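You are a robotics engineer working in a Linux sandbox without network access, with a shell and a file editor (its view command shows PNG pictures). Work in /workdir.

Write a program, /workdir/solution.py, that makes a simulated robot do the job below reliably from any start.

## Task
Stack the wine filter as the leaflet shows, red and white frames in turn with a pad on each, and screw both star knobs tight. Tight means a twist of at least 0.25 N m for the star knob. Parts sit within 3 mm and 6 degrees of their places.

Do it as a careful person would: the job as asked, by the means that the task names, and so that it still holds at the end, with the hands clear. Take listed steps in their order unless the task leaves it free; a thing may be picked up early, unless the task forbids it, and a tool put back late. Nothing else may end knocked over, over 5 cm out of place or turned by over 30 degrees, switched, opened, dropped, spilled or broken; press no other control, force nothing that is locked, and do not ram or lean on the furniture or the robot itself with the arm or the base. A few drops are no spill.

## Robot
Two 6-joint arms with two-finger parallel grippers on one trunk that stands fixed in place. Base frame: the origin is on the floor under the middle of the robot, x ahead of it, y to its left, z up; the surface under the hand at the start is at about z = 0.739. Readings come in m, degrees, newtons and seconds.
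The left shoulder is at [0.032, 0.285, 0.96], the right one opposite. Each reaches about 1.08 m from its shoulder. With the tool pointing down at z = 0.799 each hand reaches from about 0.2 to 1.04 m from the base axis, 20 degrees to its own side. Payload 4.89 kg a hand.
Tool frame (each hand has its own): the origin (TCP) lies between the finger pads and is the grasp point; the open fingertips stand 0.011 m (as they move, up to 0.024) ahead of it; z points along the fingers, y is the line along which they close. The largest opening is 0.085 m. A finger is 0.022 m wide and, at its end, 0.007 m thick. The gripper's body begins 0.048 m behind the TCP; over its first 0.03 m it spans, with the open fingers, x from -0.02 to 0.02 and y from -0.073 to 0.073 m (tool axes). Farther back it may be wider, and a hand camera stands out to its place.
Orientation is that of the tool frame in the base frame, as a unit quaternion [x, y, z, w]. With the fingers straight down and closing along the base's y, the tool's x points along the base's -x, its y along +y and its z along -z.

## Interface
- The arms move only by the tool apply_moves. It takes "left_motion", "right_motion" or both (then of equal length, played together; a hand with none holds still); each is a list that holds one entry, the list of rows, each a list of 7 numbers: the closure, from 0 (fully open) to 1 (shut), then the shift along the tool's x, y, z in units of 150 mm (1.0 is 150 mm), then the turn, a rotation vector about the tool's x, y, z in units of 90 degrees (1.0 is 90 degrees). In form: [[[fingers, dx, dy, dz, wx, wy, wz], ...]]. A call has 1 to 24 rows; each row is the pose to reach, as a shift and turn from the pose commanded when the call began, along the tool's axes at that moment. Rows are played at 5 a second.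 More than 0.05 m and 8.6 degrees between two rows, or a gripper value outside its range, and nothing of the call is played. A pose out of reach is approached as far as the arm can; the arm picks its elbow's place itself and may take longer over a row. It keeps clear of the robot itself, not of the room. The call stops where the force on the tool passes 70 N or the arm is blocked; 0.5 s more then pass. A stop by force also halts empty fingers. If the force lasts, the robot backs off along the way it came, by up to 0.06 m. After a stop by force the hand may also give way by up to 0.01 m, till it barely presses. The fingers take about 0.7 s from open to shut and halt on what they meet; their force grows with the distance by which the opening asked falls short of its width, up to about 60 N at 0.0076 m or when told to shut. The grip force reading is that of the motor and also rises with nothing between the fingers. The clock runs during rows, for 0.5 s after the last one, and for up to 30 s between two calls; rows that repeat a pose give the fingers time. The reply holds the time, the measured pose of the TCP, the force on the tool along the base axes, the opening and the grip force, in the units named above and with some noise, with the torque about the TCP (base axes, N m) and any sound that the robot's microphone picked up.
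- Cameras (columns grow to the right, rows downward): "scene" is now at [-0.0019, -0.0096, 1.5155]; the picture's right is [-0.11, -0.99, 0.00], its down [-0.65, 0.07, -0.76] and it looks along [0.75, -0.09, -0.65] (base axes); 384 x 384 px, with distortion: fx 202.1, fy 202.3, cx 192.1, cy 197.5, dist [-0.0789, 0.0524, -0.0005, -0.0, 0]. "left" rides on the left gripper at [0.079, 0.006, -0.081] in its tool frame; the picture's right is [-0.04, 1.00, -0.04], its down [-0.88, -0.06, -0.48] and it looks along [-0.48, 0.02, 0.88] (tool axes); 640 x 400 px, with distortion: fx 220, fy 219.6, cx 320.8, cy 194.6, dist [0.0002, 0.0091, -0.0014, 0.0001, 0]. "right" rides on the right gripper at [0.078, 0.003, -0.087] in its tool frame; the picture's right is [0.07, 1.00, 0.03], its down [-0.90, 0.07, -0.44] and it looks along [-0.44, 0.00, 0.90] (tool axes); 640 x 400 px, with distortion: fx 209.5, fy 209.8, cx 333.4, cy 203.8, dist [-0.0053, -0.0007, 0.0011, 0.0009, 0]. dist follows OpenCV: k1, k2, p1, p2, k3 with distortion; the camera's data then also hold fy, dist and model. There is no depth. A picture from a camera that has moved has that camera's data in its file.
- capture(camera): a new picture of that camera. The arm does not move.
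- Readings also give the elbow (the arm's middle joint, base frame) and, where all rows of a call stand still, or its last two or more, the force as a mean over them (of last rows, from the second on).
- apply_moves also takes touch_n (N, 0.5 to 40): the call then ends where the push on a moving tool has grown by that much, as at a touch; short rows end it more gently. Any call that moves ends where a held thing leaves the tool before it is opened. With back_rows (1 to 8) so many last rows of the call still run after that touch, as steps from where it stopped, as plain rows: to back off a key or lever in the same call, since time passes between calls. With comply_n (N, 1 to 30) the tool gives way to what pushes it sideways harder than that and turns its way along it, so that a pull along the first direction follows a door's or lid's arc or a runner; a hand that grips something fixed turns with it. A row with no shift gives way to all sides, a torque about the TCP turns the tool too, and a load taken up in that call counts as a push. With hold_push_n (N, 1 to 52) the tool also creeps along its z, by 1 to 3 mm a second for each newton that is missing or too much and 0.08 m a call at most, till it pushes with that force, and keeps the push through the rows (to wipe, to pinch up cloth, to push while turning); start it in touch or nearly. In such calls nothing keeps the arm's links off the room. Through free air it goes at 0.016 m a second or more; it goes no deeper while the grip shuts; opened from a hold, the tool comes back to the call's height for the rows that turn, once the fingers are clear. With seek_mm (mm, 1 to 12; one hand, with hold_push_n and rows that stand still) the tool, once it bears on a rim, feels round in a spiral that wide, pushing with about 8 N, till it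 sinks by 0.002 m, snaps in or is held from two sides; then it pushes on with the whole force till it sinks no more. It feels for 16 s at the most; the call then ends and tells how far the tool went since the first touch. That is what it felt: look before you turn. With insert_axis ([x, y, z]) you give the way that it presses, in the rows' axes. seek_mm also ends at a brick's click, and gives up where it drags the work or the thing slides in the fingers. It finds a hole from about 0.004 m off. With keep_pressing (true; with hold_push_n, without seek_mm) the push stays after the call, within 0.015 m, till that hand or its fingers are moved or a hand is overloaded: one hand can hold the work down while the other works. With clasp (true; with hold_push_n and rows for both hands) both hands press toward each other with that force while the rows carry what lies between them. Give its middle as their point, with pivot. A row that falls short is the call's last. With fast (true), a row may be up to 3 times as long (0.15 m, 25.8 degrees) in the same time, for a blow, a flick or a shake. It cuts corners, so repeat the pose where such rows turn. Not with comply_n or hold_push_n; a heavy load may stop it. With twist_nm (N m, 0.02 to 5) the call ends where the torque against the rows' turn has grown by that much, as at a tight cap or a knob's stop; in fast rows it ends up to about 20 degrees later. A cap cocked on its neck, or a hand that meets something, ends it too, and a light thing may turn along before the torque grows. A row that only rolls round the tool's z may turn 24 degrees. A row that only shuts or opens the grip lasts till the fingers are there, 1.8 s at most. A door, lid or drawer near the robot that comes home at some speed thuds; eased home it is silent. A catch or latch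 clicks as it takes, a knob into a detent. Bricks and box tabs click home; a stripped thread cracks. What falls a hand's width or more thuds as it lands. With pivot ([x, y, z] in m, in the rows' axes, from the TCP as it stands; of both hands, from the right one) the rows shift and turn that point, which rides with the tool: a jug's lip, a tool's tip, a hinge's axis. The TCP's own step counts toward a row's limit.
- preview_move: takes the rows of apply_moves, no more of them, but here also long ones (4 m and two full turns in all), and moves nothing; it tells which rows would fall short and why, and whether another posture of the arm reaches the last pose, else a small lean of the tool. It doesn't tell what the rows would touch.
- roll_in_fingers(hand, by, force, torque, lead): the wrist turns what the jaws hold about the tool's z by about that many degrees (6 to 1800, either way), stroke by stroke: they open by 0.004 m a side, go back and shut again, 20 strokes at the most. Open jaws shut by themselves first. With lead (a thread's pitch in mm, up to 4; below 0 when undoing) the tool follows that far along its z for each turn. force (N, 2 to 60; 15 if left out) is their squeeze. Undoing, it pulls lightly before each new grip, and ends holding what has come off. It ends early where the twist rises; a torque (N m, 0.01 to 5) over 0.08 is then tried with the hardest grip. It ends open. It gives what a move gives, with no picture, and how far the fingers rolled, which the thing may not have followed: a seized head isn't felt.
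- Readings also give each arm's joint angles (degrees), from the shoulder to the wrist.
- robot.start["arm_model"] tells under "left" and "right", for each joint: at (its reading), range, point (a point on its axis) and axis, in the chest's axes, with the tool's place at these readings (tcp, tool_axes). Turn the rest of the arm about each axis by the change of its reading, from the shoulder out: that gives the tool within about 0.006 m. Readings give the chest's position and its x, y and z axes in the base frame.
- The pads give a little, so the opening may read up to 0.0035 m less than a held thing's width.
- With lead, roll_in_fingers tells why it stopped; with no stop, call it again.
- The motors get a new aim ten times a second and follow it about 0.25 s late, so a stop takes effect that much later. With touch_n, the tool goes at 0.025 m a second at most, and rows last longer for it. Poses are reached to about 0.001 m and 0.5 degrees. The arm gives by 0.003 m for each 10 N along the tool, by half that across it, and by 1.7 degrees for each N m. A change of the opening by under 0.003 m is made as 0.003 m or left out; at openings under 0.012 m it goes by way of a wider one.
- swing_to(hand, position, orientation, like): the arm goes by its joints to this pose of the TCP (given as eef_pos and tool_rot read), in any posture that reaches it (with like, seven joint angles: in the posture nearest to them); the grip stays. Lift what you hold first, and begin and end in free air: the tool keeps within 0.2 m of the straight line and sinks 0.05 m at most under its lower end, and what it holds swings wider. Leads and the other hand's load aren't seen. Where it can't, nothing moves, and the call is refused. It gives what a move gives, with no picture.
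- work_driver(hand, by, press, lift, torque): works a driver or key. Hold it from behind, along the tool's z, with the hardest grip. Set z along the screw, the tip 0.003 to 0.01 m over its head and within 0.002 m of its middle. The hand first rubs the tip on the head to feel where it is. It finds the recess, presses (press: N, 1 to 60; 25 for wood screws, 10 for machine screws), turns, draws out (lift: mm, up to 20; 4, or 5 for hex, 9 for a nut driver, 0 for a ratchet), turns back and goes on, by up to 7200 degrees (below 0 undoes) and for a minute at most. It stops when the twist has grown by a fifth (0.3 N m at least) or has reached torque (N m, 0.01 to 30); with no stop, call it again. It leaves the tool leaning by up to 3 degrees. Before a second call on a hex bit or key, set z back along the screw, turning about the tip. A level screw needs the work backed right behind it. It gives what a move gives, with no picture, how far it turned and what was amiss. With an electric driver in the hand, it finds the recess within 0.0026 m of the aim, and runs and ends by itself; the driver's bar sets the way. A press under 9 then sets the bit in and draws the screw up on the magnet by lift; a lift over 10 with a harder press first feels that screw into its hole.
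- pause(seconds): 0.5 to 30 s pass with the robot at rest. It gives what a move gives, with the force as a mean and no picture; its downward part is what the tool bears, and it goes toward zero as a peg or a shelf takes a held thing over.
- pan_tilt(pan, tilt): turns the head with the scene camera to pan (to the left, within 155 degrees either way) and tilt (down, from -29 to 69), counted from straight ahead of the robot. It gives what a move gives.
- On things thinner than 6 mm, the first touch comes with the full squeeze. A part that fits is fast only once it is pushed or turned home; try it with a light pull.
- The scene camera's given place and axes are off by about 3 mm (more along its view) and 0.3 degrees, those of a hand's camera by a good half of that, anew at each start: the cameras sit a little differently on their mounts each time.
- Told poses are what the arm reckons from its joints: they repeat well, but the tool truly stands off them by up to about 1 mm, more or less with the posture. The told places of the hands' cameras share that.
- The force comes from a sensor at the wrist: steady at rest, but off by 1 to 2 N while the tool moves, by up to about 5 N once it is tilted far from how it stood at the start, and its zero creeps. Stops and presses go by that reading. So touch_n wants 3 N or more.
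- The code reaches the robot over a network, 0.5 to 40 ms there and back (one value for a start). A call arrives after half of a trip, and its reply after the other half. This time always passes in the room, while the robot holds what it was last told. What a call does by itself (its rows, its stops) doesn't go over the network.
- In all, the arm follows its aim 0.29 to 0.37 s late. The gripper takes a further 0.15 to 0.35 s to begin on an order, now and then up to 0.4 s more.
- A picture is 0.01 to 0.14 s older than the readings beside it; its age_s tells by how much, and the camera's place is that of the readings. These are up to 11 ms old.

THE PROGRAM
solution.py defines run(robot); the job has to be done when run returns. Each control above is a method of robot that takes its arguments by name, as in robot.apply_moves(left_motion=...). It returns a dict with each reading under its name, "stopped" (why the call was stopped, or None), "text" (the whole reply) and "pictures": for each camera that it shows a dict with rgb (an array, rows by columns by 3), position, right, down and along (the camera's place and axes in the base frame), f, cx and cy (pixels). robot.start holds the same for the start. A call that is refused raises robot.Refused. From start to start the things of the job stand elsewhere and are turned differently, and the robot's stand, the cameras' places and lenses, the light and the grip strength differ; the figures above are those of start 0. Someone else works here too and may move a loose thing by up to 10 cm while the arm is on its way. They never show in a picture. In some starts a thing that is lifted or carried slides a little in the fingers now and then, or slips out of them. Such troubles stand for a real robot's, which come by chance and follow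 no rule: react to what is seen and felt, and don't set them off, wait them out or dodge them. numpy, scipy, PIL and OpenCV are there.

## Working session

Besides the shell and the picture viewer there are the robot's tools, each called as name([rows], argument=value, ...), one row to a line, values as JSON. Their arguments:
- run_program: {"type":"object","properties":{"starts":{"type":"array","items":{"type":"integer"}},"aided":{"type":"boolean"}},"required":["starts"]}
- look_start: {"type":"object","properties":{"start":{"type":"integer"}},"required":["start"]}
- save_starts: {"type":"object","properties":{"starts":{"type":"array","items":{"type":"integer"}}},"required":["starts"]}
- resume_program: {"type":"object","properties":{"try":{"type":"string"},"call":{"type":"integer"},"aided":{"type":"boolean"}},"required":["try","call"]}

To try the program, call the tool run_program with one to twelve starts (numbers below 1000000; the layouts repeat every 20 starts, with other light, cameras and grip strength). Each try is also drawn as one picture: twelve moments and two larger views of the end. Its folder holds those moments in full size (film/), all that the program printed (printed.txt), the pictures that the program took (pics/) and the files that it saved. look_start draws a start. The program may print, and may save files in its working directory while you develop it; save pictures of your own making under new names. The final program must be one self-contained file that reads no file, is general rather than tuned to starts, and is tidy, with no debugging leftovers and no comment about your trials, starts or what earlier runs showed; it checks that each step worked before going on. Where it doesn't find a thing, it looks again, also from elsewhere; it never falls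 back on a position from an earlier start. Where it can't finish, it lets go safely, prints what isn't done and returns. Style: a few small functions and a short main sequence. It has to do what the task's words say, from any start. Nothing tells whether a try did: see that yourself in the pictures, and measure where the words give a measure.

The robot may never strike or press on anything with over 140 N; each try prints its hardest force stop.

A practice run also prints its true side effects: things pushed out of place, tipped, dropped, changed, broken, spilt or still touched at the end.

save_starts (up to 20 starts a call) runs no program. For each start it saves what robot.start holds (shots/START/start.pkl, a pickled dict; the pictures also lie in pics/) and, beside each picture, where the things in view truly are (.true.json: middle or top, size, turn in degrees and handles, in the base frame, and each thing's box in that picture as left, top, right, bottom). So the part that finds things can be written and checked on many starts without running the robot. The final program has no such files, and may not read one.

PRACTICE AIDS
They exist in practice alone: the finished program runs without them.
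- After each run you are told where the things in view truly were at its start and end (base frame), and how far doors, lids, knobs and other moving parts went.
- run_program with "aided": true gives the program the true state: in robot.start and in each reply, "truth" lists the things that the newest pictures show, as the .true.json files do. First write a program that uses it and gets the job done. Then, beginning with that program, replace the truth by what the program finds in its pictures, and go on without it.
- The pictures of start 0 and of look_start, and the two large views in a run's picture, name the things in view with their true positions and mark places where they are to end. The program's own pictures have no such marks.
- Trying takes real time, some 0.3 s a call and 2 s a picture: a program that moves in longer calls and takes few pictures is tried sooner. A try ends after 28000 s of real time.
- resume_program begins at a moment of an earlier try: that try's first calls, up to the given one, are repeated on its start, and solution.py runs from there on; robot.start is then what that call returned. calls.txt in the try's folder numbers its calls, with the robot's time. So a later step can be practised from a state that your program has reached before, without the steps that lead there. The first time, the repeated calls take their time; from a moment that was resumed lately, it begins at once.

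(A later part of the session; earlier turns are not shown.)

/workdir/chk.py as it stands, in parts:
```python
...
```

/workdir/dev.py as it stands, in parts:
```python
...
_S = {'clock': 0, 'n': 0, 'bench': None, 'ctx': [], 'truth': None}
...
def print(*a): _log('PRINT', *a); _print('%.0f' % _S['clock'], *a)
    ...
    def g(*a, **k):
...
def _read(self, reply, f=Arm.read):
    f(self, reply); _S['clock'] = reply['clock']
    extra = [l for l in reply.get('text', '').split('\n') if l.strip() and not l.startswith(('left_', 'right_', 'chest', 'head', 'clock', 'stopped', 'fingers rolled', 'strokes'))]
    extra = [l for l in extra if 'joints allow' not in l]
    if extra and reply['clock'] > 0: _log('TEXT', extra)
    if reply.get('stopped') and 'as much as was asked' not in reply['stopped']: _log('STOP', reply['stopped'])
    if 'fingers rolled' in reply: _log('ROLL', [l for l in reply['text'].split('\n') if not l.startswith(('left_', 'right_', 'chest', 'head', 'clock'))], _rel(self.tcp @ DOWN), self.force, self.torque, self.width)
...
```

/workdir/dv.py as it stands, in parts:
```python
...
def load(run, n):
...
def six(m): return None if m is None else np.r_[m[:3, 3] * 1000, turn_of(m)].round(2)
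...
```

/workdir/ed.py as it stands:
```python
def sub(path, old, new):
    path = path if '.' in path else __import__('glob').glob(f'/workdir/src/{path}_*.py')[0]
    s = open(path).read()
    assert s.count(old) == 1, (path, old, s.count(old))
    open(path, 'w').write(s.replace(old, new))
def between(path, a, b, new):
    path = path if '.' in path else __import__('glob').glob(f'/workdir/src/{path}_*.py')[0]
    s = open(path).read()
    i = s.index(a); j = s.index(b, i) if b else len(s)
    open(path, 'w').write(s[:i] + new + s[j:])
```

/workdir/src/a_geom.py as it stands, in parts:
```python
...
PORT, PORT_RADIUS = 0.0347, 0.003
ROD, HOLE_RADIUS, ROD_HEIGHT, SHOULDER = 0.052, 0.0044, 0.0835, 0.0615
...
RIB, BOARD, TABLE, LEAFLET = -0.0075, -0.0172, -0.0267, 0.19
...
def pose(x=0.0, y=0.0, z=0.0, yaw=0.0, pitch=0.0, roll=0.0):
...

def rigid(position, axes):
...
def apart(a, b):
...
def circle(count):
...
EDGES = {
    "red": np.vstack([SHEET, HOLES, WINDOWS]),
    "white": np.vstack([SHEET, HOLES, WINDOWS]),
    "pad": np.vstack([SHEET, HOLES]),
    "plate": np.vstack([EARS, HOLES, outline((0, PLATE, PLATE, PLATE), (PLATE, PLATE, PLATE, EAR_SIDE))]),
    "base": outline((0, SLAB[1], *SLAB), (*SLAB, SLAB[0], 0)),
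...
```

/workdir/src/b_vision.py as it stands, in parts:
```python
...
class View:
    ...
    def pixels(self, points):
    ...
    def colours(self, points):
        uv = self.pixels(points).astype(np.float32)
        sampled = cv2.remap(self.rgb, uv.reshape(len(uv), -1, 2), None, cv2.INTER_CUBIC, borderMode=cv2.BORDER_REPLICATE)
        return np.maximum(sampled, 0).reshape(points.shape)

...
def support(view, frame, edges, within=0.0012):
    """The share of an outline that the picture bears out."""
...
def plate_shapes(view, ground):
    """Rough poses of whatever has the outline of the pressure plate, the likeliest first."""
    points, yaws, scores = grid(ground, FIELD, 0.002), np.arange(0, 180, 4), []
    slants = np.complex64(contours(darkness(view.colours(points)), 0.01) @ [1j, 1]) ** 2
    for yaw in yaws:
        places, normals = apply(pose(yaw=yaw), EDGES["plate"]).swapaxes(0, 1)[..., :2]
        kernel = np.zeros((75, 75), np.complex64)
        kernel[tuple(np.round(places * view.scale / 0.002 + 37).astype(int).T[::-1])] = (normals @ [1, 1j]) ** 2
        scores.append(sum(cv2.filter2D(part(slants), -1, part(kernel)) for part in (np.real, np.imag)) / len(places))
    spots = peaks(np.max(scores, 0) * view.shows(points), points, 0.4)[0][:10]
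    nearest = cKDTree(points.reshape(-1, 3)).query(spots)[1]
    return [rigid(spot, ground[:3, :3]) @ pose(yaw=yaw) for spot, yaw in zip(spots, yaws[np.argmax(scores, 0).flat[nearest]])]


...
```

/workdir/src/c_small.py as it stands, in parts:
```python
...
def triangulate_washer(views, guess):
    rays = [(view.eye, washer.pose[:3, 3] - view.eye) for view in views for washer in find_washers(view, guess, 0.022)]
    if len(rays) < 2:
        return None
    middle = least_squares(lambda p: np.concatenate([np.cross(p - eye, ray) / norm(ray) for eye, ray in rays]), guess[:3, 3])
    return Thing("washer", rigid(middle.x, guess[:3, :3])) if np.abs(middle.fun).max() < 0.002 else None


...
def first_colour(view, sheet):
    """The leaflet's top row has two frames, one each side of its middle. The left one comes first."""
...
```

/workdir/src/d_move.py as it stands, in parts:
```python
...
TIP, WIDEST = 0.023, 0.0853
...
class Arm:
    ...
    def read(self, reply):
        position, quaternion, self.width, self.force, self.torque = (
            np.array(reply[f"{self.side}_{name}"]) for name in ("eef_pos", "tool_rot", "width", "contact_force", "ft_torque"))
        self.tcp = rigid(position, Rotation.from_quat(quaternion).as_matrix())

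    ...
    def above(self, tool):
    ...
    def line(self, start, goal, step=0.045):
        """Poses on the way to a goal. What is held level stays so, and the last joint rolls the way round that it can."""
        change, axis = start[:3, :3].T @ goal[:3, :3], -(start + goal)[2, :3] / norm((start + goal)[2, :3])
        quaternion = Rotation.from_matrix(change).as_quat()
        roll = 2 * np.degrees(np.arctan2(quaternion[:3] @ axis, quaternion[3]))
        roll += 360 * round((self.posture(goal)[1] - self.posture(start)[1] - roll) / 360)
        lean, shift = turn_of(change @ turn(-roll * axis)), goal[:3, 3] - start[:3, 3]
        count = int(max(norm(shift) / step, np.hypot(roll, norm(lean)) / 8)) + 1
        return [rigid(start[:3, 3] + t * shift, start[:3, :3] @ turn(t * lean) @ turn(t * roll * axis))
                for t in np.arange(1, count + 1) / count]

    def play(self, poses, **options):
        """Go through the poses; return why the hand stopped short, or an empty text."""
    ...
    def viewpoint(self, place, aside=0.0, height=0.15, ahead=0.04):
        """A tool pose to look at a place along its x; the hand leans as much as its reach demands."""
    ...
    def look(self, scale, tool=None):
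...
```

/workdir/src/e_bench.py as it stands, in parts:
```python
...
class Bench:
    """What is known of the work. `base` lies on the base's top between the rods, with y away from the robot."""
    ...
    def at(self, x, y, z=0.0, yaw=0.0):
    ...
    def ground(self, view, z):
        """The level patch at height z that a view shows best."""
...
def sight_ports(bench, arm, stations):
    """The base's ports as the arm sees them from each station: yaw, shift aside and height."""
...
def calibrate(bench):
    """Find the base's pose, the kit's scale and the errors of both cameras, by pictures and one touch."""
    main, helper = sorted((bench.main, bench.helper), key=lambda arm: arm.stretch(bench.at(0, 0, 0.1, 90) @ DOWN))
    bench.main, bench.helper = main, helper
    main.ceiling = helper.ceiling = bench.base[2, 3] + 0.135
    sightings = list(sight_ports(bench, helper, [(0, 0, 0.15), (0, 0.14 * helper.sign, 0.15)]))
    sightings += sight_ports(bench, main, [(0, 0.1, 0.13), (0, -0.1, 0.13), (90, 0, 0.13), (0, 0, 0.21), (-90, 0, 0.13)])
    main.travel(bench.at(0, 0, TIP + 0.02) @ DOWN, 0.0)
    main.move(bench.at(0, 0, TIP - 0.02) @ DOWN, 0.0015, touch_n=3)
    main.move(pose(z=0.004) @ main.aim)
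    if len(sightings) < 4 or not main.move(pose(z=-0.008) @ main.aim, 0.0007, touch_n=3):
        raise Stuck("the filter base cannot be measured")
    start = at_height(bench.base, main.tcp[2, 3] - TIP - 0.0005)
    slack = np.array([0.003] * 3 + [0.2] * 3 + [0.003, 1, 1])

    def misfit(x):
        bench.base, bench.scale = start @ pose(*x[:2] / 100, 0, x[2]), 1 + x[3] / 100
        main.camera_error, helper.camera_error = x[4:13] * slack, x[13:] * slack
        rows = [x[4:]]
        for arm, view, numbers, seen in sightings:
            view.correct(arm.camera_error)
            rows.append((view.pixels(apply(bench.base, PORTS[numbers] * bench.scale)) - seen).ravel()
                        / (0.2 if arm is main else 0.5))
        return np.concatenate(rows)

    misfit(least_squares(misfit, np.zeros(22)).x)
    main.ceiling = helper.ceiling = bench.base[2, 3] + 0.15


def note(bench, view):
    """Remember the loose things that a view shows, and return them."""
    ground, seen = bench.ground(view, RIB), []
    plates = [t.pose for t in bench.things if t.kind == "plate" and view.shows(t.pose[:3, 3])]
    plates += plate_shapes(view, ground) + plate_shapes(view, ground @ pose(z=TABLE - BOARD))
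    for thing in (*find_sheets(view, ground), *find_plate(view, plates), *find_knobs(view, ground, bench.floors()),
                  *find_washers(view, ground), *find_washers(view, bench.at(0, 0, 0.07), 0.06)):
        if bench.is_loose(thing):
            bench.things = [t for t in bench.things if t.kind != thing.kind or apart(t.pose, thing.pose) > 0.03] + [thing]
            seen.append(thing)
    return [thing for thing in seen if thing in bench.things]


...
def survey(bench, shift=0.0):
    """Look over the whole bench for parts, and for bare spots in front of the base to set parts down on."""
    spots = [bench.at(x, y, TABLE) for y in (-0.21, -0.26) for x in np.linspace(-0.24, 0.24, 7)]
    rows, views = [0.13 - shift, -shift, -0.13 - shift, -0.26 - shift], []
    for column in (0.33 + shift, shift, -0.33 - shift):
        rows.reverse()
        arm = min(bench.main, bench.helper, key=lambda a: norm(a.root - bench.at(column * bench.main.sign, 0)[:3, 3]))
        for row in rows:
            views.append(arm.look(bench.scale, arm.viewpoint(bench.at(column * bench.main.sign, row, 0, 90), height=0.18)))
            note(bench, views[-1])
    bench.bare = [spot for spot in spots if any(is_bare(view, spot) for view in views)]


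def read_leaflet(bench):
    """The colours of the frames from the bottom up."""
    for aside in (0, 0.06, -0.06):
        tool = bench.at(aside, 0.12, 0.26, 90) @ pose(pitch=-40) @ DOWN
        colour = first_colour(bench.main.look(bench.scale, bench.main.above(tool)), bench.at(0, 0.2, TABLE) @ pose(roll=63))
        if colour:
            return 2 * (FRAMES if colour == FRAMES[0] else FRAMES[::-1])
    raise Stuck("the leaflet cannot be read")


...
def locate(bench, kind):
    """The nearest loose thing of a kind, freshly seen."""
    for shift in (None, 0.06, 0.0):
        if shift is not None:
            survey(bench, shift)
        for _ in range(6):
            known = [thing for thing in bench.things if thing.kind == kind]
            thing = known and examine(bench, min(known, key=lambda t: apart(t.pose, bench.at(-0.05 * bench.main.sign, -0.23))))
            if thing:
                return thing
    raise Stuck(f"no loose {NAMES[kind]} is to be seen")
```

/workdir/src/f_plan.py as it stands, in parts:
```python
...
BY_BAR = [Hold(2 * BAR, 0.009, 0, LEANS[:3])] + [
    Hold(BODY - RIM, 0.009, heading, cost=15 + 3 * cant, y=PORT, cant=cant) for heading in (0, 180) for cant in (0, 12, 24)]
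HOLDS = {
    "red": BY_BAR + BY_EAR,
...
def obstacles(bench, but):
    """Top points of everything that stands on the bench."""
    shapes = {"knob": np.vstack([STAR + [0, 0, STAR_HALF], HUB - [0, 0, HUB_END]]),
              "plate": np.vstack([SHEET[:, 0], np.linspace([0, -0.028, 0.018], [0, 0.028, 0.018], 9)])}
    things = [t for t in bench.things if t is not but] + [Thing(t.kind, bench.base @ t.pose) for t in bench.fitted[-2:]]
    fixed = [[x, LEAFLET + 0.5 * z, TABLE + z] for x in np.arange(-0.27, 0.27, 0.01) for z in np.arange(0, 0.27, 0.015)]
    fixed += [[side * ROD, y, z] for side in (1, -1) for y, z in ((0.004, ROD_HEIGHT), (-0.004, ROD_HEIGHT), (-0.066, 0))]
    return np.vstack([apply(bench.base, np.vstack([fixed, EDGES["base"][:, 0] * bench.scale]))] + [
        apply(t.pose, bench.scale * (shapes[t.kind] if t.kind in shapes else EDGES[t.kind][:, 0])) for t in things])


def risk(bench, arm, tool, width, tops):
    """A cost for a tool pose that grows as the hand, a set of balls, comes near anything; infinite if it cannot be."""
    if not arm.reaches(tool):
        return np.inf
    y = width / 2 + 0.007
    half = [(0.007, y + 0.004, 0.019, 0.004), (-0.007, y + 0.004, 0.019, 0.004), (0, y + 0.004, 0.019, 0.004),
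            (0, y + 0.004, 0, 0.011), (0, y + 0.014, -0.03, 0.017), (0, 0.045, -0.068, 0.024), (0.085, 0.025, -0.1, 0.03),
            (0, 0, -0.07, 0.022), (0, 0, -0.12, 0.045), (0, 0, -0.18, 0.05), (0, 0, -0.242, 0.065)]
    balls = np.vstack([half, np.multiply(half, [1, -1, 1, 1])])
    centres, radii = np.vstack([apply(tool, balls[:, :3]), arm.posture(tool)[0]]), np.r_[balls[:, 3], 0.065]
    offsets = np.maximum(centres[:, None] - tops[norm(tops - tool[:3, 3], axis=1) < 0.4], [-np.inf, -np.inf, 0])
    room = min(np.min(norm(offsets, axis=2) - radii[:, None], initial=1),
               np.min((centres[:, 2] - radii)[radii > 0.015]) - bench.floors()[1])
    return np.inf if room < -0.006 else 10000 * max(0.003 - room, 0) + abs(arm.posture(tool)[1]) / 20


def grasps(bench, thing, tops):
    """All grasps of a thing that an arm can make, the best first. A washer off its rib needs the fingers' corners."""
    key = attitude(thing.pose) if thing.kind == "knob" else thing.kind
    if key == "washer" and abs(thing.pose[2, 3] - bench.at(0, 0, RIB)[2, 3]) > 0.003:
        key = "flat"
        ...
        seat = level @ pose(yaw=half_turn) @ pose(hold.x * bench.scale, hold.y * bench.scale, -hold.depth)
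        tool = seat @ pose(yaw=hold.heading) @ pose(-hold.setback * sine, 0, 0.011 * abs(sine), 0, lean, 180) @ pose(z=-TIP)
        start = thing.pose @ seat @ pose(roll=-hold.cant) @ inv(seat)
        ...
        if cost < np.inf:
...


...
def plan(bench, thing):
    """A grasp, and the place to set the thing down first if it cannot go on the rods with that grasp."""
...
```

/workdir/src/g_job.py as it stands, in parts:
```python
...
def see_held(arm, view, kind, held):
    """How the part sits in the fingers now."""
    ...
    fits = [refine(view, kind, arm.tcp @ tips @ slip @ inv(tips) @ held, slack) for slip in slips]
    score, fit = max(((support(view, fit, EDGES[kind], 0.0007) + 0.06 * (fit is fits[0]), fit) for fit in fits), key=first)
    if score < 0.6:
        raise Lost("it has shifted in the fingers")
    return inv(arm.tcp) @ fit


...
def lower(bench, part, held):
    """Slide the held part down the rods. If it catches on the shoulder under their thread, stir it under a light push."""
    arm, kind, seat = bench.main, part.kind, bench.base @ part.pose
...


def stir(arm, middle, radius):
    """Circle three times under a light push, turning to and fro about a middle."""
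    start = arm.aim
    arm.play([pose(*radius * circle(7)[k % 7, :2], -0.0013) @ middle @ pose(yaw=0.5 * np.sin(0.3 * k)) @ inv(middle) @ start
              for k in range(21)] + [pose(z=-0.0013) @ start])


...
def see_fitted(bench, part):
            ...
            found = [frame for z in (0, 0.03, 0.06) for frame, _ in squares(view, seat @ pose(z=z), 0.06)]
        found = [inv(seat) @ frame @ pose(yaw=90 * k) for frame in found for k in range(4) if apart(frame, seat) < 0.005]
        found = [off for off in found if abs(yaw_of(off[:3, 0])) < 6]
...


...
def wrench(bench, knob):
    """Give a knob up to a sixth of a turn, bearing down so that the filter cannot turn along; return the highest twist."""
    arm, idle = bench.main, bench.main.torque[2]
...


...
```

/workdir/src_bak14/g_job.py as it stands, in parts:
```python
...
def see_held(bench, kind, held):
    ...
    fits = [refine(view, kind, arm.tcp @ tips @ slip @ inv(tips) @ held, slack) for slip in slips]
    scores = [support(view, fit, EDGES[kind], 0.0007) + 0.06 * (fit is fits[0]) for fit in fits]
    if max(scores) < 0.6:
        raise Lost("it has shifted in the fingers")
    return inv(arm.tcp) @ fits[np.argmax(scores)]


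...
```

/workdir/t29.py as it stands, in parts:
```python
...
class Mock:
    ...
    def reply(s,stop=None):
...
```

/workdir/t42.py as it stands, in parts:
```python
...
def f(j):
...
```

```bash
cd /workdir; cat > p5.py <<'E'
from ed import *
sub('b','''        uv = self.pixels(points).astype(np.float32)
        sampled = cv2.remap(self.rgb, uv.reshape(len(uv), -1, 2), None,''','''        uv = self.pixels(points).astype(np.float32).reshape(len(points), -1, 2)
        sampled = cv2.remap(self.rgb, uv, None,''')
sub('b','''    nearest = cKDTree(points.reshape(-1, 3)).query(spots)[1]
    return [rigid(spot, ground[:3, :3]) @ pose(yaw=yaw) for spot, yaw in zip(spots, yaws[np.argmax(scores, 0).flat[nearest]])]''',
'''    best = np.argmax(scores, 0).flat[cKDTree(points.reshape(-1, 3)).query(spots)[1]]
    return [rigid(spot, ground[:3, :3]) @ pose(yaw=yaw) for spot, yaw in zip(spots, yaws[best])]''')
sub('c','''    middle = least_squares(lambda p: np.concatenate([np.cross(p - eye, ray) / norm(ray) for eye, ray in rays]), guess[:3, 3])''',
'''    middle = least_squares(lambda p: np.ravel([np.cross(p - eye, ray) / norm(ray) for eye, ray in rays]), guess[:3, 3])''')
sub('d','''        position, quaternion, self.width, self.force, self.torque = (
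            np.array(reply[f"{self.side}_{name}"]) for name in ("eef_pos", "tool_rot", "width", "contact_force", "ft_torque"))''',
'''        position, quaternion, self.width, self.torque = (
            np.array(reply[f"{self.side}_{name}"]) for name in ("eef_pos", "tool_rot", "width", "ft_torque"))''')
sub('dev.py',"f(self, reply); _S['clock']","f(self, reply); self.force = np.array(reply[self.side + '_contact_force']); _S['clock']")
sub('d','What is held level stays so, and the last joint rolls the way round that it can.','What is held level stays so, and the last joint keeps to its range.')
sub('e','''    sightings += sight_ports(bench, main, [(0, 0.1, 0.13), (0, -0.1, 0.13), (90, 0, 0.13), (0, 0, 0.21), (-90, 0, 0.13)])''',
'''    stations = [(0, 0.1, 0.13), (0, -0.1, 0.13), (90, 0, 0.13), (0, 0, 0.21), (-90, 0, 0.13)]
    sightings += sight_ports(bench, main, stations)''')
sub('e','''apart(t.pose, thing.pose) > 0.03] + [thing]
''','''apart(t.pose, thing.pose) > 0.03]
            bench.things.append(thing)
''')
between('e','    for column in (0.33','    bench.bare = [spot','''    for x in bench.main.sign * np.array([0.33 + shift, shift, -0.33 - shift]):
        rows.reverse()
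        arm = min(bench.main, bench.helper, key=lambda a: norm(a.root - bench.at(x, 0)[:3, 3]))
        for y in rows:
            views.append(arm.look(bench.scale, arm.viewpoint(bench.at(x, y, 0, 90), height=0.18)))
            note(bench, views[-1])
''')
sub('e','''        colour = first_colour(bench.main.look(bench.scale, bench.main.above(tool)), bench.at(0, 0.2, TABLE) @ pose(roll=63))''',
'''        view = bench.main.look(bench.scale, bench.main.above(tool))
        colour = first_colour(view, bench.at(0, 0.2, TABLE) @ pose(roll=63))''')
sub('e','''freshly seen."""
''','''freshly seen."""
    front = bench.at(-0.05 * bench.main.sign, -0.23)
''')
sub('e','apart(t.pose, bench.at(-0.05 * bench.main.sign, -0.23))','apart(t.pose, front)')
sub('f','y=PORT, cant=cant) for heading in (0, 180) for','y=PORT, cant=cant)\n    for heading in (0, 180) for')
sub('f','[[side * ROD, y, z] for side in (1, -1) for','[[x, y, z] for x in (ROD, -ROD) for')
sub('f','''(0, 0.045, -0.068, 0.024), (0.085, 0.025, -0.1, 0.03),
            (0, 0, -0.07, 0.022), (0, 0, -0.12, 0.045), (0, 0, -0.18, 0.05), (0, 0, -0.242, 0.065)]''','''(0, 0.045, -0.068, 0.024),
            (0.085, 0.025, -0.1, 0.03), (0, 0, -0.07, 0.022), (0, 0, -0.12, 0.045), (0, 0, -0.18, 0.05),
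            (0, 0, -0.242, 0.065)]''')
sub('f','''        tool = seat @ pose(yaw=hold.heading) @ pose(-hold.setback * sine, 0, 0.011 * abs(sine), 0, lean, 180) @ pose(z=-TIP)''',
'''        tips = seat @ pose(yaw=hold.heading) @ pose(-hold.setback * sine, 0, 0.011 * abs(sine), 0, lean, 180)
        tool = tips @ pose(z=-TIP)''')
sub('g','''    score, fit = max(((support(view, fit, EDGES[kind], 0.0007) + 0.06 * (fit is fits[0]), fit) for fit in fits), key=first)
    if score < 0.6:''','''    scores = [support(view, fit, EDGES[kind], 0.0007) + 0.06 * (fit is fits[0]) for fit in fits]
    if max(scores) < 0.6:''')
sub('g','return inv(arm.tcp) @ fit\n','return inv(arm.tcp) @ fits[np.argmax(scores)]\n')
sub('g','If it catches on the shoulder under their thread, stir it under a light push.','If it catches on the shoulder under their thread, stir it.')
sub('g','''    start = arm.aim
    arm.play([pose(*radius * circle(7)[k % 7, :2], -0.0013) @ middle @ pose(yaw=0.5 * np.sin(0.3 * k)) @ inv(middle) @ start
              for k in range(21)] + [pose(z=-0.0013) @ start])''','''    tool = inv(middle) @ arm.aim
    arm.play([pose(*radius * circle(7)[k % 7, :2], -0.0013) @ middle @ pose(yaw=0.5 * np.sin(0.3 * k)) @ tool
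              for k in range(21)] + [pose(z=-0.0013) @ arm.aim])''')
sub('g','[inv(seat) @ frame @ pose(yaw=90 * k) for frame in found for k in range(4) if apart(frame, seat) < 0.005]','[inv(seat) @ f @ pose(yaw=90 * k) for f in found for k in range(4) if apart(f, seat) < 0.005]')
sub('g','Give a knob up to a sixth of a turn, bearing down so that the filter cannot turn along; return the highest twist.','Give a knob up to a sixth of a turn, bearing down to keep the filter still; return the highest twist.')
E
python3 p5.py; python3 chk.py; grep -n "\.force" src/*.py; awk 'length>120{print FILENAME":"FNR}' src/*.py; python3 t29.py | head -3; python3 t45.py | tail -2; python3 t40.py | head -3; python3 - <<'E'
from dv import *
class R: start=pickle.load(open('shots/0/start.pkl','rb'))
b=Bench(R()); d=load('027_start86',14); b.base=d['base']; b.scale=d['scale']
for n in range(9,21): note(b,load('027_start86',n)['view'])
print(sorted(t.kind for t in b.things)); b.bare=[b.at(x,-0.23,TABLE) for x in (-0.08,0,0.08)]
for t in b.things:
    try: g,p=plan(b,t); print(t.kind,g.arm.side,round(g.cost),p is not None,end=' | ')
    except Lost as e: print(t.kind,e)
d=load('027_start86',22); a=b.main; a.tcp=d['tcp']; a.width=0.013; a.opening=0.005
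print(d['ctx'], six(inv(d['held'][1])@see_held(a,d['view'],*d['held'])) if d['held'] else None)
d=load('027_start86',23); a.tcp=d['tcp']; print(six(inv(d['held'][1])@see_held(a,d['view'],*d['held'])))
E
./build.sh dev.py
```

```text
undefined {}
unused ['run']
0 0.030570696753590684 [-52.   -0.  105.8   0.   -0.   90. ]
0.45
8 0.0309503147752827 [-52.    -0.   105.8    0.    -0.    36.74]
93 False
60
84 [array([ 0.22, -0.51,  0.  ])]
[ 0.32 -0.11  0.    0.    0.    0.  ] 0.9642857142857143 True 3.5862694 2.7743454 2.7069423
[ 0.27 -0.13  0.    0.    0.    0.  ] 0.9464285714285714 True 3.5855455 2.7744536 2.7054067
['knob', 'knob', 'knob', 'pad', 'pad', 'pad', 'pad', 'plate', 'red', 'red', 'washer', 'washer', 'white', 'white']
pad left 0 False | white right 81 True | white right 101 True | pad left 8 False | washer left 1 False | knob left 0 False | knob left 3 False | red left 0 False | plate left 2 False | pad left 1 False | red left 1 False | pad left 0 False | knob left 0 False | washer left 0 False | ['add', 'thread_on'] None
[-0.08  0.01 -5.71  0.08  0.25  0.09]
1273 solution.py
```

```bash
cd /workdir; grep "see_held v2[1-4]" runs/027_start86/log.txt | cut -c1-150; cp -r src src_bak29
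```

```text
 133.6    see_held v22 [ 0.05  0.48 -5.84  0.07  0.17  0.07] at [ 0.1   0.44 98.96] yaw 0.11 tilt 0.2
 138.0    see_held v23 [-0.13 -0.47  0.13  0.01  0.09  0.01] at [-0.02  0.66 87.09] yaw 0.12 tilt 0.3
```

run_program(starts=[78,80,81,82,83,84,85,87,88,89,90,94], aided=false)

```text
start 78: the program ran to its end; ended at 1489 s after 786 calls; force stops 0; side effects: none; picture: runs/029_start78/film.png
truly, at the start (base frame, m): red filter frame middle [0.651, -0.372, 0.755], turned 169.0 degrees; filter pad middle [0.68, 0.22, 0.761], turned -33.0 degrees; white filter frame middle [0.782, -0.383, 0.755], turned -102.0 degrees; filter pad middle [0.649, -0.228, 0.761], turned 164.0 degrees; red filter frame middle [0.908, 0.36, 0.755], turned 140.0 degrees; filter pad middle [0.845, 0.208, 0.761], turned -29.0 degrees; white filter frame middle [0.642, 0.327, 0.755], turned -161.0 degrees; filter pad middle [0.815, -0.244, 0.761], turned 0.0 degrees; pressure plate middle [0.836, -0.052, 0.762], turned -80.0 degrees; washer middle [0.767, 0.123, 0.759], turned 102.0 degrees; washer middle [0.752, -0.147, 0.759], turned 92.0 degrees; star knob middle [0.789, 0.313, 0.762], turned -79.0 degrees; star knob middle [0.602, -0.057, 0.762], turned 65.0 degrees; filter base middle [0.703, -0.009, 0.802], turned -94.0 degrees; grey plastic board middle [0.748, -0.012, 0.749], turned -94.0 degrees; wine filter leaflet middle [1.025, -0.039, 0.872], turned -93.0 degrees
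truly, at the end (base frame, m): red filter frame middle [0.715, -0.011, 0.773], turned -93.0 degrees; filter pad middle [0.715, -0.01, 0.796], turned -93.0 degrees; white filter frame middle [0.715, -0.01, 0.82], turned -93.0 degrees; filter pad middle [0.715, -0.01, 0.781], turned 87.0 degrees; red filter frame middle [0.715, -0.01, 0.804], turned 87.0 degrees; filter pad middle [0.714, -0.01, 0.828], turned 87.0 degrees; white filter frame middle [0.715, -0.009, 0.789], turned -93.0 degrees; filter pad middle [0.714, -0.01, 0.812], turned -93.0 degrees; pressure plate middle [0.715, -0.009, 0.843], turned -93.0 degrees; washer middle [0.717, 0.044, 0.84], turned 110.0 degrees; washer middle [0.712, -0.063, 0.84], turned 92.0 degrees; star knob middle [0.712, -0.064, 0.854], turned -141.0 degrees; star knob middle [0.633, -0.013, 0.762], turned 64.0 degrees
383 pad: it left the fingers
902 pressure plate: it left the fingers
1050 star knob: the grasp missed
1483 Stopped: no loose star knob is to be seen. Not done: star knob, tightening both knobs.

start 80: the program ran to its end; ended at 1442 s after 515 calls; force stops 0; side effects: none; picture: runs/029_start80/film.png
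truly, at the start (base frame, m): red filter frame middle [0.723, 0.269, 0.754], turned -114.0 degrees; filter pad middle [0.781, 0.127, 0.76], turned -151.0 degrees; white filter frame middle [0.925, -0.407, 0.754], turned 42.0 degrees; filter pad middle [0.791, -0.292, 0.76], turned -148.0 degrees; red filter frame middle [0.986, 0.27, 0.754], turned 4.0 degrees; filter pad middle [0.938, 0.13, 0.76], turned 150.0 degrees; white filter frame middle [0.732, -0.421, 0.754], turned -14.0 degrees; filter pad middle [0.939, -0.288, 0.76], turned 14.0 degrees; pressure plate middle [0.947, -0.043, 0.761], turned 104.0 degrees; washer middle [0.871, 0.042, 0.757], turned 63.0 degrees; washer middle [0.867, -0.21, 0.757], turned 103.0 degrees; star knob middle [0.765, 0.023, 0.761], turned -85.0 degrees; star knob middle [0.676, -0.116, 0.751], turned -51.0 degrees
truly, at the end (base frame, m): red filter frame middle [0.827, -0.083, 0.771], turned 91.0 degrees; filter pad middle [0.827, -0.082, 0.793], turned -89.0 degrees; white filter frame middle [0.827, -0.083, 0.815], turned 91.0 degrees; filter pad middle [0.827, -0.082, 0.778], turned 91.0 degrees; red filter frame middle [0.828, -0.083, 0.8], turned -89.0 degrees; filter pad middle [0.826, -0.082, 0.822], turned 91.0 degrees; white filter frame middle [0.828, -0.083, 0.786], turned 91.0 degrees; filter pad middle [0.827, -0.082, 0.808], turned 91.0 degrees; pressure plate middle [0.827, -0.083, 0.836], turned 91.0 degrees; washer middle [0.827, -0.032, 0.833], turned 65.0 degrees; washer middle [0.828, -0.133, 0.833], turned 105.0 degrees; star knob middle [0.826, -0.032, 0.846], turned -98.0 degrees; star knob middle [0.828, -0.134, 0.846], turned -44.0 degrees
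truly, parts that move: red gift box front wall turns from 90 (shut) to 0 (open) degrees: 0 at the start, 0 to 0 on the way, 0 at the end; red gift box right inner wall turns from 90 (shut) to 0 (open) degrees: 0 at the start, 0 to 0 on the way, 0 at the end; red gift box right front ear turns from 90 (shut) to 0 (open) degrees: -0 at the start, -0 to -0 on the way, -0 at the end
669 pressure plate: it left the fingers
1437 The filter is stacked, and both knobs took a twist of 0.50 N m or more.

start 81: the program ran to its end; ended at 1318 s after 490 calls; force stops 0; side effects: none; picture: runs/029_start81/film.png
truly, at the start (base frame, m): red filter frame middle [0.697, 0.518, 0.753], turned -31.0 degrees; filter pad middle [0.712, 0.39, 0.758], turned -173.0 degrees; white filter frame middle [1.022, -0.13, 0.753], turned 165.0 degrees; filter pad middle [0.787, -0.034, 0.758], turned -161.0 degrees; red filter frame middle [0.915, 0.632, 0.748], turned 17.0 degrees; filter pad middle [0.88, 0.421, 0.758], turned -180.0 degrees; white filter frame middle [0.747, -0.196, 0.752], turned 16.0 degrees; filter pad middle [0.953, 0.002, 0.758], turned -149.0 degrees; pressure plate middle [0.924, 0.218, 0.76], turned 144.0 degrees; washer middle [0.82, 0.322, 0.756], turned -80.0 degrees; washer middle [0.864, 0.073, 0.756], turned -58.0 degrees; star knob middle [0.623, 0.233, 0.751], turned 159.0 degrees; star knob middle [0.687, 0.122, 0.751], turned 170.0 degrees; filter base middle [0.789, 0.186, 0.799], turned -80.0 degrees; grey plastic board middle [0.833, 0.194, 0.747], turned -80.0 degrees
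truly, at the end (base frame, m): red filter frame middle [0.799, 0.188, 0.77], turned -80.0 degrees; filter pad middle [0.798, 0.189, 0.778], turned -80.0 degrees; white filter frame middle [0.799, 0.188, 0.817], turned -80.0 degrees; filter pad middle [0.799, 0.189, 0.793], turned -80.0 degrees; red filter frame middle [0.799, 0.188, 0.801], turned -80.0 degrees; filter pad middle [0.799, 0.189, 0.809], turned -80.0 degrees; white filter frame middle [0.8, 0.187, 0.786], turned -80.0 degrees; filter pad middle [0.799, 0.188, 0.824], turned 100.0 degrees; pressure plate middle [0.799, 0.189, 0.84], turned 100.0 degrees; washer middle [0.808, 0.136, 0.836], turned -79.0 degrees; star knob middle [0.79, 0.241, 0.85], turned 107.0 degrees; star knob middle [0.808, 0.136, 0.85], turned -13.0 degrees
truly, parts that move: red gift box right front ear turns from 90 (shut) to 0 (open) degrees: -0 at the start, -0 to -0 on the way, -0 at the end
868 star knob: it left the fingers
1312 The filter is stacked, and both knobs took a twist of 0.50 N m or more.

start 82: the program ran to its end; ended at 1516 s after 569 calls; force stops 0; side effects: none; picture: runs/029_start82/film.png
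truly, at the start (base frame, m): red filter frame middle [0.485, 0.377, 0.756], turned 16.0 degrees; filter pad middle [0.574, 0.218, 0.764], turned -5.0 degrees; white filter frame middle [0.781, -0.367, 0.756], turned 74.0 degrees; filter pad middle [0.613, -0.197, 0.764], turned 0.0 degrees; red filter frame middle [0.758, 0.373, 0.759], turned 91.0 degrees; filter pad middle [0.725, 0.233, 0.764], turned -169.0 degrees; white filter frame middle [0.569, -0.391, 0.754], turned 178.0 degrees; filter pad middle [0.765, -0.183, 0.764], turned -153.0 degrees; pressure plate middle [0.764, 0.007, 0.765], turned -43.0 degrees; washer middle [0.663, 0.149, 0.762], turned 128.0 degrees; washer middle [0.688, -0.101, 0.762], turned 87.0 degrees; star knob middle [0.519, 0.0, 0.756], turned -57.0 degrees; star knob middle [0.479, -0.089, 0.756], turned 70.0 degrees; filter base middle [0.628, 0.016, 0.804], turned -84.0 degrees; grey plastic board middle [0.67, 0.02, 0.753], turned -84.0 degrees
truly, at the end (base frame, m): red filter frame middle [0.639, 0.016, 0.776], turned -84.0 degrees; filter pad middle [0.639, 0.016, 0.783], turned 96.0 degrees; white filter frame middle [0.639, 0.016, 0.821], turned 95.0 degrees; filter pad middle [0.639, 0.016, 0.798], turned 95.0 degrees; red filter frame middle [0.639, 0.017, 0.806], turned -84.0 degrees; filter pad middle [0.639, 0.016, 0.813], turned -85.0 degrees; white filter frame middle [0.64, 0.016, 0.791], turned -85.0 degrees; filter pad middle [0.639, 0.015, 0.828], turned 95.0 degrees; pressure plate middle [0.64, 0.016, 0.843], turned -85.0 degrees; washer middle [0.643, -0.036, 0.839], turned 124.0 degrees; washer middle [0.635, 0.069, 0.839], turned 86.0 degrees; star knob middle [0.644, -0.036, 0.853], turned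 171.0 degrees; star knob middle [0.634, 0.068, 0.853], turned 121.0 degrees
230 white frame: it left the fingers
292 white frame: it left the fingers
979 star knob: it left the fingers
1509 The filter is stacked, and both knobs took a twist of 0.50 N m or more.

start 83: the program ran to its end; ended at 1362 s after 554 calls; force stops 0; side effects: none; picture: runs/029_start83/film.png
truly, at the start (base frame, m): red filter frame middle [0.639, 0.539, 0.752], turned -46.0 degrees; filter pad middle [0.672, 0.39, 0.758], turned -9.0 degrees; white filter frame middle [1.01, -0.156, 0.748], turned -77.0 degrees; filter pad middle [0.728, -0.027, 0.758], turned -16.0 degrees; red filter frame middle [0.822, 0.593, 0.75], turned 42.0 degrees; filter pad middle [0.824, 0.421, 0.758], turned 11.0 degrees; white filter frame middle [0.752, -0.169, 0.752], turned -164.0 degrees; filter pad middle [0.89, -0.006, 0.758], turned 12.0 degrees; pressure plate middle [0.878, 0.129, 0.759], turned -87.0 degrees; washer middle [0.773, 0.322, 0.755], turned -73.0 degrees; washer middle [0.809, 0.068, 0.755], turned -99.0 degrees; star knob middle [0.673, 0.311, 0.759], turned -144.0 degrees; star knob middle [0.669, 0.044, 0.759], turned -142.0 degrees; filter base middle [0.736, 0.19, 0.798], turned -81.0 degrees; grey plastic board middle [0.779, 0.197, 0.746], turned -81.0 degrees
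truly, at the end (base frame, m): red filter frame middle [0.747, 0.192, 0.769], turned -82.0 degrees; white filter frame middle [0.747, 0.192, 0.816], turned 98.0 degrees; red filter frame middle [0.748, 0.191, 0.8], turned -82.0 degrees; filter pad middle [0.747, 0.193, 0.808], turned 98.0 degrees; white filter frame middle [0.747, 0.191, 0.785], turned 98.0 degrees; filter pad middle [0.747, 0.192, 0.823], turned -82.0 degrees; pressure plate middle [0.748, 0.193, 0.838], turned -81.0 degrees; washer middle [0.755, 0.14, 0.835], turned -72.0 degrees; star knob middle [0.755, 0.139, 0.849], turned 72.0 degrees; star knob middle [0.74, 0.244, 0.847], turned -9.0 degrees
1357 The filter is stacked, and both knobs took a twist of 0.42 N m or more.

start 84: the program ran to its end; ended at 1334 s after 476 calls; force stops 0; side effects: none; picture: runs/029_start84/film.png
truly, at the start (base frame, m): red filter frame middle [0.788, 0.316, 0.752], turned -107.0 degrees; filter pad middle [0.751, 0.141, 0.761], turned -34.0 degrees; white filter frame middle [0.83, -0.433, 0.755], turned 32.0 degrees; filter pad middle [0.688, -0.276, 0.761], turned -15.0 degrees; red filter frame middle [0.965, 0.306, 0.751], turned 110.0 degrees; filter pad middle [0.902, 0.119, 0.761], turned 163.0 degrees; white filter frame middle [0.693, -0.418, 0.755], turned 179.0 degrees; filter pad middle [0.842, -0.303, 0.761], turned -24.0 degrees; pressure plate middle [0.887, -0.077, 0.762], turned -63.0 degrees; washer middle [0.825, 0.04, 0.758], turned 67.0 degrees; washer middle [0.784, -0.206, 0.758], turned -99.0 degrees; star knob middle [0.879, 0.026, 0.762], turned 28.0 degrees; star knob middle [0.669, -0.191, 0.762], turned 29.0 degrees; filter base middle [0.75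, -0.072, 0.801], turned -99.0 degrees
truly, at the end (base frame, m): red filter frame middle [0.761, -0.075, 0.772], turned 80.0 degrees; filter pad middle [0.76, -0.074, 0.795], turned -99.0 degrees; white filter frame middle [0.762, -0.074, 0.819], turned 81.0 degrees; filter pad middle [0.762, -0.074, 0.78], turned -100.0 degrees; red filter frame middle [0.761, -0.075, 0.803], turned 80.0 degrees; filter pad middle [0.761, -0.074, 0.826], turned -100.0 degrees; white filter frame middle [0.761, -0.074, 0.788], turned -99.0 degrees; filter pad middle [0.76, -0.074, 0.811], turned -99.0 degrees; pressure plate middle [0.761, -0.075, 0.841], turned -99.0 degrees; washer middle [0.77, -0.021, 0.837], turned 62.0 degrees; washer middle [0.752, -0.127, 0.837], turned -101.0 degrees; star knob middle [0.77, -0.021, 0.851], turned -32.0 degrees; star knob middle [0.752, -0.127, 0.851], turned -45.0 degrees
1327 The filter is stacked, and both knobs took a twist of 0.50 N m or more.

start 85: the program ran to its end; ended at 1536 s after 571 calls; force stops 0; side effects: none; picture: runs/029_start85/film.png
truly, at the start (base frame, m): red filter frame middle [0.834, 0.186, 0.757], turned -173.0 degrees; filter pad middle [0.801, 0.061, 0.762], turned -7.0 degrees; white filter frame middle [0.79, -0.555, 0.757], turned -130.0 degrees; filter pad middle [0.696, -0.377, 0.762], turned -34.0 degrees; red filter frame middle [1.064, 0.087, 0.755], turned -171.0 degrees; filter pad middle [0.958, 0.014, 0.762], turned 162.0 degrees; white filter frame middle [0.628, -0.468, 0.757], turned -9.0 degrees; filter pad middle [0.845, -0.421, 0.762], turned -37.0 degrees; pressure plate middle [0.915, -0.224, 0.764], turned -47.0 degrees; washer middle [0.866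, -0.047, 0.76], turned 89.0 degrees; washer middle [0.804, -0.312, 0.76], turned 66.0 degrees; star knob middle [0.924, 0.156, 0.764], turned -141.0 degrees; star knob middle [0.657, -0.187, 0.754], turned 3.0 degrees; filter base middle [0.781, -0.169, 0.802], turned -105.0 degrees
truly, at the end (base frame, m): red filter frame middle [0.791, -0.172, 0.774], turned 75.0 degrees; filter pad middle [0.793, -0.171, 0.797], turned 75.0 degrees; white filter frame middle [0.792, -0.172, 0.82], turned -105.0 degrees; filter pad middle [0.791, -0.171, 0.782], turned -105.0 degrees; red filter frame middle [0.791, -0.172, 0.804], turned -105.0 degrees; filter pad middle [0.792, -0.171, 0.827], turned -105.0 degrees; white filter frame middle [0.792, -0.172, 0.789], turned 75.0 degrees; filter pad middle [0.792, -0.171, 0.812], turned -105.0 degrees; pressure plate middle [0.791, -0.171, 0.842], turned -105.0 degrees; washer middle [0.806, -0.119, 0.838], turned 88.0 degrees; star knob middle [0.805, -0.12, 0.852], turned 159.0 degrees; star knob middle [0.778, -0.222, 0.852], turned -29.0 degrees
247 pad: it left the fingers
268 white frame: it left the fingers
399 red frame: it left the fingers
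436 red frame: it left the fingers
640 pad: it left the fingers
1068 star knob: it left the fingers
1531 The filter is stacked, and both knobs took a twist of 0.50 N m or more.

start 87: the program ran to its end; ended at 1238 s after 473 calls; force stops 0; side effects: none; picture: runs/029_start87/film.png
truly, at the start (base frame, m): red filter frame middle [0.624, 0.455, 0.76], turned -120.0 degrees; filter pad middle [0.64, 0.331, 0.766], turned -171.0 degrees; white filter frame middle [0.842, -0.271, 0.758], turned -72.0 degrees; filter pad middle [0.684, -0.1, 0.766], turned -176.0 degrees; red filter frame middle [0.869, 0.501, 0.757], turned 49.0 degrees; filter pad middle [0.793, 0.34, 0.766], turned -164.0 degrees; white filter frame middle [0.64, -0.248, 0.76], turned 178.0 degrees; filter pad middle [0.833, -0.091, 0.766], turned 159.0 degrees; pressure plate middle [0.844, 0.111, 0.767], turned -31.0 degrees; washer middle [0.739, 0.255, 0.763], turned 96.0 degrees; washer middle [0.762, -0.008, 0.763], turned -77.0 degrees; star knob middle [0.657, 0.235, 0.767], turned -34.0 degrees; star knob middle [0.572, 0.045, 0.758], turned 45.0 degrees; filter base middle [0.697, 0.118, 0.807], turned -85.0 degrees; grey plastic board middle [0.739, 0.122, 0.754], turned -85.0 degrees
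truly, at the end (base frame, m): red filter frame middle [0.71, 0.117, 0.778], turned 94.0 degrees; filter pad middle [0.709, 0.118, 0.786], turned -86.0 degrees; white filter frame middle [0.709, 0.117, 0.826], turned 95.0 degrees; filter pad middle [0.71, 0.118, 0.802], turned -85.0 degrees; red filter frame middle [0.709, 0.118, 0.81], turned -86.0 degrees; white filter frame middle [0.71, 0.117, 0.794], turned 94.0 degrees; filter pad middle [0.71, 0.117, 0.834], turned 94.0 degrees; pressure plate middle [0.71, 0.118, 0.848], turned -86.0 degrees; washer middle [0.714, 0.063, 0.845], turned 95.0 degrees; star knob middle [0.705, 0.172, 0.859], turned 73.0 degrees; star knob middle [0.714, 0.063, 0.859], turned 130.0 degrees
1233 The filter is stacked, and both knobs took a twist of 0.53 N m or more.

start 88: the program ran to its end; ended at 1151 s after 445 calls; force stops 0; side effects: none; picture: runs/029_start88/film.png
truly, at the start (base frame, m): red filter frame middle [0.659, 0.266, 0.758], turned -167.0 degrees; filter pad middle [0.648, 0.124, 0.764], turned 9.0 degrees; white filter frame middle [0.753, -0.462, 0.758], turned 128.0 degrees; filter pad middle [0.578, -0.32, 0.764], turned 156.0 degrees; red filter frame middle [0.883, 0.196, 0.757], turned 175.0 degrees; filter pad middle [0.8, 0.106, 0.764], turned 172.0 degrees; white filter frame middle [0.555, -0.47, 0.758], turned -150.0 degrees; filter pad middle [0.738, -0.339, 0.764], turned -1.0 degrees; pressure plate middle [0.761, -0.123, 0.765], turned -100.0 degrees; washer middle [0.722, 0.027, 0.761], turned 67.0 degrees; washer middle [0.681, -0.242, 0.761], turned 68.0 degrees; star knob middle [0.538, -0.044, 0.755], turned 138.0 degrees; star knob middle [0.569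, -0.215, 0.765], turned 132.0 degrees; filter base middle [0.645, -0.101, 0.803], turned -98.0 degrees; grey plastic board middle [0.689, -0.108, 0.752], turned -98.0 degrees
truly, at the end (base frame, m): red filter frame middle [0.655, -0.102, 0.775], turned -100.0 degrees; filter pad middle [0.655, -0.103, 0.797], turned -99.0 degrees; white filter frame middle [0.656, -0.103, 0.82], turned -99.0 degrees; filter pad middle [0.655, -0.103, 0.782], turned 81.0 degrees; red filter frame middle [0.655, -0.103, 0.805], turned 81.0 degrees; filter pad middle [0.656, -0.103, 0.827], turned -99.0 degrees; white filter frame middle [0.656, -0.103, 0.79], turned -99.0 degrees; filter pad middle [0.655, -0.103, 0.812], turned -99.0 degrees; pressure plate middle [0.656, -0.102, 0.842], turned -99.0 degrees; washer middle [0.664, -0.051, 0.838], turned 56.0 degrees; washer middle [0.648, -0.154, 0.838], turned 63.0 degrees; star knob middle [0.647, -0.154, 0.852], turned 112.0 degrees; star knob middle [0.663, -0.051, 0.852], turned 105.0 degrees
129 red frame: it left the fingers
148 pad: it left the fingers
1146 The filter is stacked, and both knobs took a twist of 0.51 N m or more.

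start 89: the program ran to its end; ended at 1265 s after 464 calls; force stops 0; side effects: none; picture: runs/029_start89/film.png
truly, at the start (base frame, m): red filter frame middle [0.751, 0.238, 0.751], turned 94.0 degrees; filter pad middle [0.767, 0.045, 0.759], turned -30.0 degrees; white filter frame middle [0.761, -0.565, 0.751], turned 82.0 degrees; filter pad middle [0.657, -0.366, 0.759], turned 148.0 degrees; red filter frame middle [0.976, 0.129, 0.753], turned -25.0 degrees; filter pad middle [0.922, 0.011, 0.759], turned -33.0 degrees; white filter frame middle [0.56, -0.531, 0.75], turned 111.0 degrees; filter pad middle [0.82, -0.402, 0.759], turned 161.0 degrees; pressure plate middle [0.886, -0.207, 0.76], turned 40.0 degrees; washer middle [0.833, -0.054, 0.756], turned -103.0 degrees; washer middle [0.774, -0.304, 0.756], turned -70.0 degrees; star knob middle [0.623, -0.073, 0.754], turned -105.0 degrees; star knob middle [0.64, -0.259, 0.76], turned -163.0 degrees; filter base middle [0.748, -0.166, 0.8], turned -104.0 degrees; grey plastic board middle [0.79, -0.177, 0.747], turned -104.0 degrees
truly, at the end (base frame, m): red filter frame middle [0.758, -0.168, 0.771], turned 75.0 degrees; filter pad middle [0.757, -0.167, 0.794], turned -105.0 degrees; white filter frame middle [0.757, -0.167, 0.818], turned -105.0 degrees; filter pad middle [0.757, -0.168, 0.779], turned 75.0 degrees; red filter frame middle [0.758, -0.169, 0.802], turned -105.0 degrees; filter pad middle [0.757, -0.167, 0.826], turned 75.0 degrees; white filter frame middle [0.758, -0.168, 0.787], turned -105.0 degrees; filter pad middle [0.757, -0.167, 0.81], turned 75.0 degrees; pressure plate middle [0.758, -0.168, 0.841], turned 75.0 degrees; washer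 middle [0.772, -0.115, 0.837], turned -104.0 degrees; star knob middle [0.743, -0.22, 0.851], turned -65.0 degrees; star knob middle [0.771, -0.116, 0.851], turned 117.0 degrees
183 red frame: the grasp missed
1260 The filter is stacked, and both knobs took a twist of 0.50 N m or more.

start 90: the program ran to its end; ended at 1258 s after 474 calls; force stops 0; side effects: none; picture: runs/029_start90/film.png
truly, at the start (base frame, m): red filter frame middle [0.585, 0.371, 0.763], turned 169.0 degrees; filter pad middle [0.606, 0.203, 0.769], turned 173.0 degrees; white filter frame middle [0.818, -0.371, 0.762], turned 146.0 degrees; filter pad middle [0.583, -0.222, 0.769], turned 30.0 degrees; red filter frame middle [0.509, -0.359, 0.764], turned -25.0 degrees; filter pad middle [0.772, 0.196, 0.769], turned -176.0 degrees; white filter frame middle [0.789, 0.331, 0.764], turned -4.0 degrees; filter pad middle [0.747, -0.235, 0.769], turned -178.0 degrees; pressure plate middle [0.781, 0.015, 0.771], turned -106.0 degrees; washer middle [0.693, 0.113, 0.767], turned -93.0 degrees; washer middle [0.678, -0.146, 0.767], turned -93.0 degrees; star knob middle [0.534, 0.028, 0.771], turned -142.0 degrees; star knob middle [0.495, -0.109, 0.761], turned -91.0 degrees; filter base middle [0.631, -0.014, 0.811], turned -93.0 degrees; grey plastic board middle [0.676, -0.016, 0.758], turned -93.0 degrees
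truly, at the end (base frame, m): red filter frame middle [0.644, -0.013, 0.813], turned 86.0 degrees; filter pad middle [0.642, -0.013, 0.805], turned 86.0 degrees; white filter frame middle [0.643, -0.014, 0.797], turned -94.0 degrees; filter pad middle [0.643, -0.013, 0.789], turned -94.0 degrees; red filter frame middle [0.643, -0.014, 0.781], turned 86.0 degrees; filter pad middle [0.643, -0.014, 0.837], turned -94.0 degrees; white filter frame middle [0.643, -0.014, 0.829], turned -94.0 degrees; filter pad middle [0.642, -0.013, 0.821], turned 86.0 degrees; pressure plate middle [0.643, -0.014, 0.851], turned -94.0 degrees; washer middle [0.646, 0.042, 0.848], turned -98.0 degrees; washer middle [0.64, -0.068, 0.848], turned -94.0 degrees; star knob middle [0.646, 0.041, 0.862], turned 91.0 degrees; star knob middle [0.639, -0.068, 0.862], turned 157.0 degrees
1252 The filter is stacked, and both knobs took a twist of 0.50 N m or more.

start 94: the program ran to its end; ended at 1429 s after 557 calls; force stops 0; side effects: none; picture: runs/029_start94/film.png
truly, at the start (base frame, m): red filter frame middle [0.438, 0.376, 0.75], turned -168.0 degrees; filter pad middle [0.599, 0.259, 0.765], turned -5.0 degrees; white filter frame middle [0.804, -0.298, 0.759], turned 91.0 degrees; filter pad middle [0.611, -0.147, 0.765], turned -148.0 degrees; red filter frame middle [0.773, 0.425, 0.759], turned 67.0 degrees; filter pad middle [0.759, 0.267, 0.765], turned 16.0 degrees; white filter frame middle [0.533, -0.298, 0.757], turned -41.0 degrees; filter pad middle [0.764, -0.152, 0.765], turned 167.0 degrees; pressure plate middle [0.77, 0.074, 0.766], turned 43.0 degrees; washer middle [0.689, 0.18, 0.762], turned -96.0 degrees; washer middle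 [0.695, -0.07, 0.762], turned -73.0 degrees; star knob middle [0.724, 0.167, 0.766], turned 6.0 degrees; star knob middle [0.567, -0.042, 0.766], turned -101.0 degrees; filter base middle [0.64, 0.057, 0.803], turned -89.0 degrees; wine filter leaflet middle [0.938, 0.103, 0.877], turned -89.0 degrees; grey plastic board middle [0.683, 0.058, 0.754], turned -89.0 degrees
truly, at the end (base frame, m): red filter frame middle [0.65, 0.057, 0.776], turned 91.0 degrees; filter pad middle [0.651, 0.057, 0.783], turned 91.0 degrees; white filter frame middle [0.65, 0.058, 0.82], turned -89.0 degrees; filter pad middle [0.651, 0.058, 0.797], turned -89.0 degrees; red filter frame middle [0.65, 0.058, 0.805], turned -89.0 degrees; filter pad middle [0.651, 0.057, 0.812], turned 91.0 degrees; white filter frame middle [0.65, 0.058, 0.79], turned -89.0 degrees; filter pad middle [0.651, 0.058, 0.827], turned 91.0 degrees; pressure plate middle [0.65, 0.058, 0.841], turned 91.0 degrees; washer middle [0.652, 0.007, 0.837], turned -101.0 degrees; star knob middle [0.649, 0.109, 0.851], turned 121.0 degrees; star knob middle [0.651, 0.007, 0.851], turned 58.0 degrees
431 white frame: it left the fingers
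533 pressure plate: it left the fingers
1424 The filter is stacked, and both knobs took a twist of 0.54 N m or more.
```

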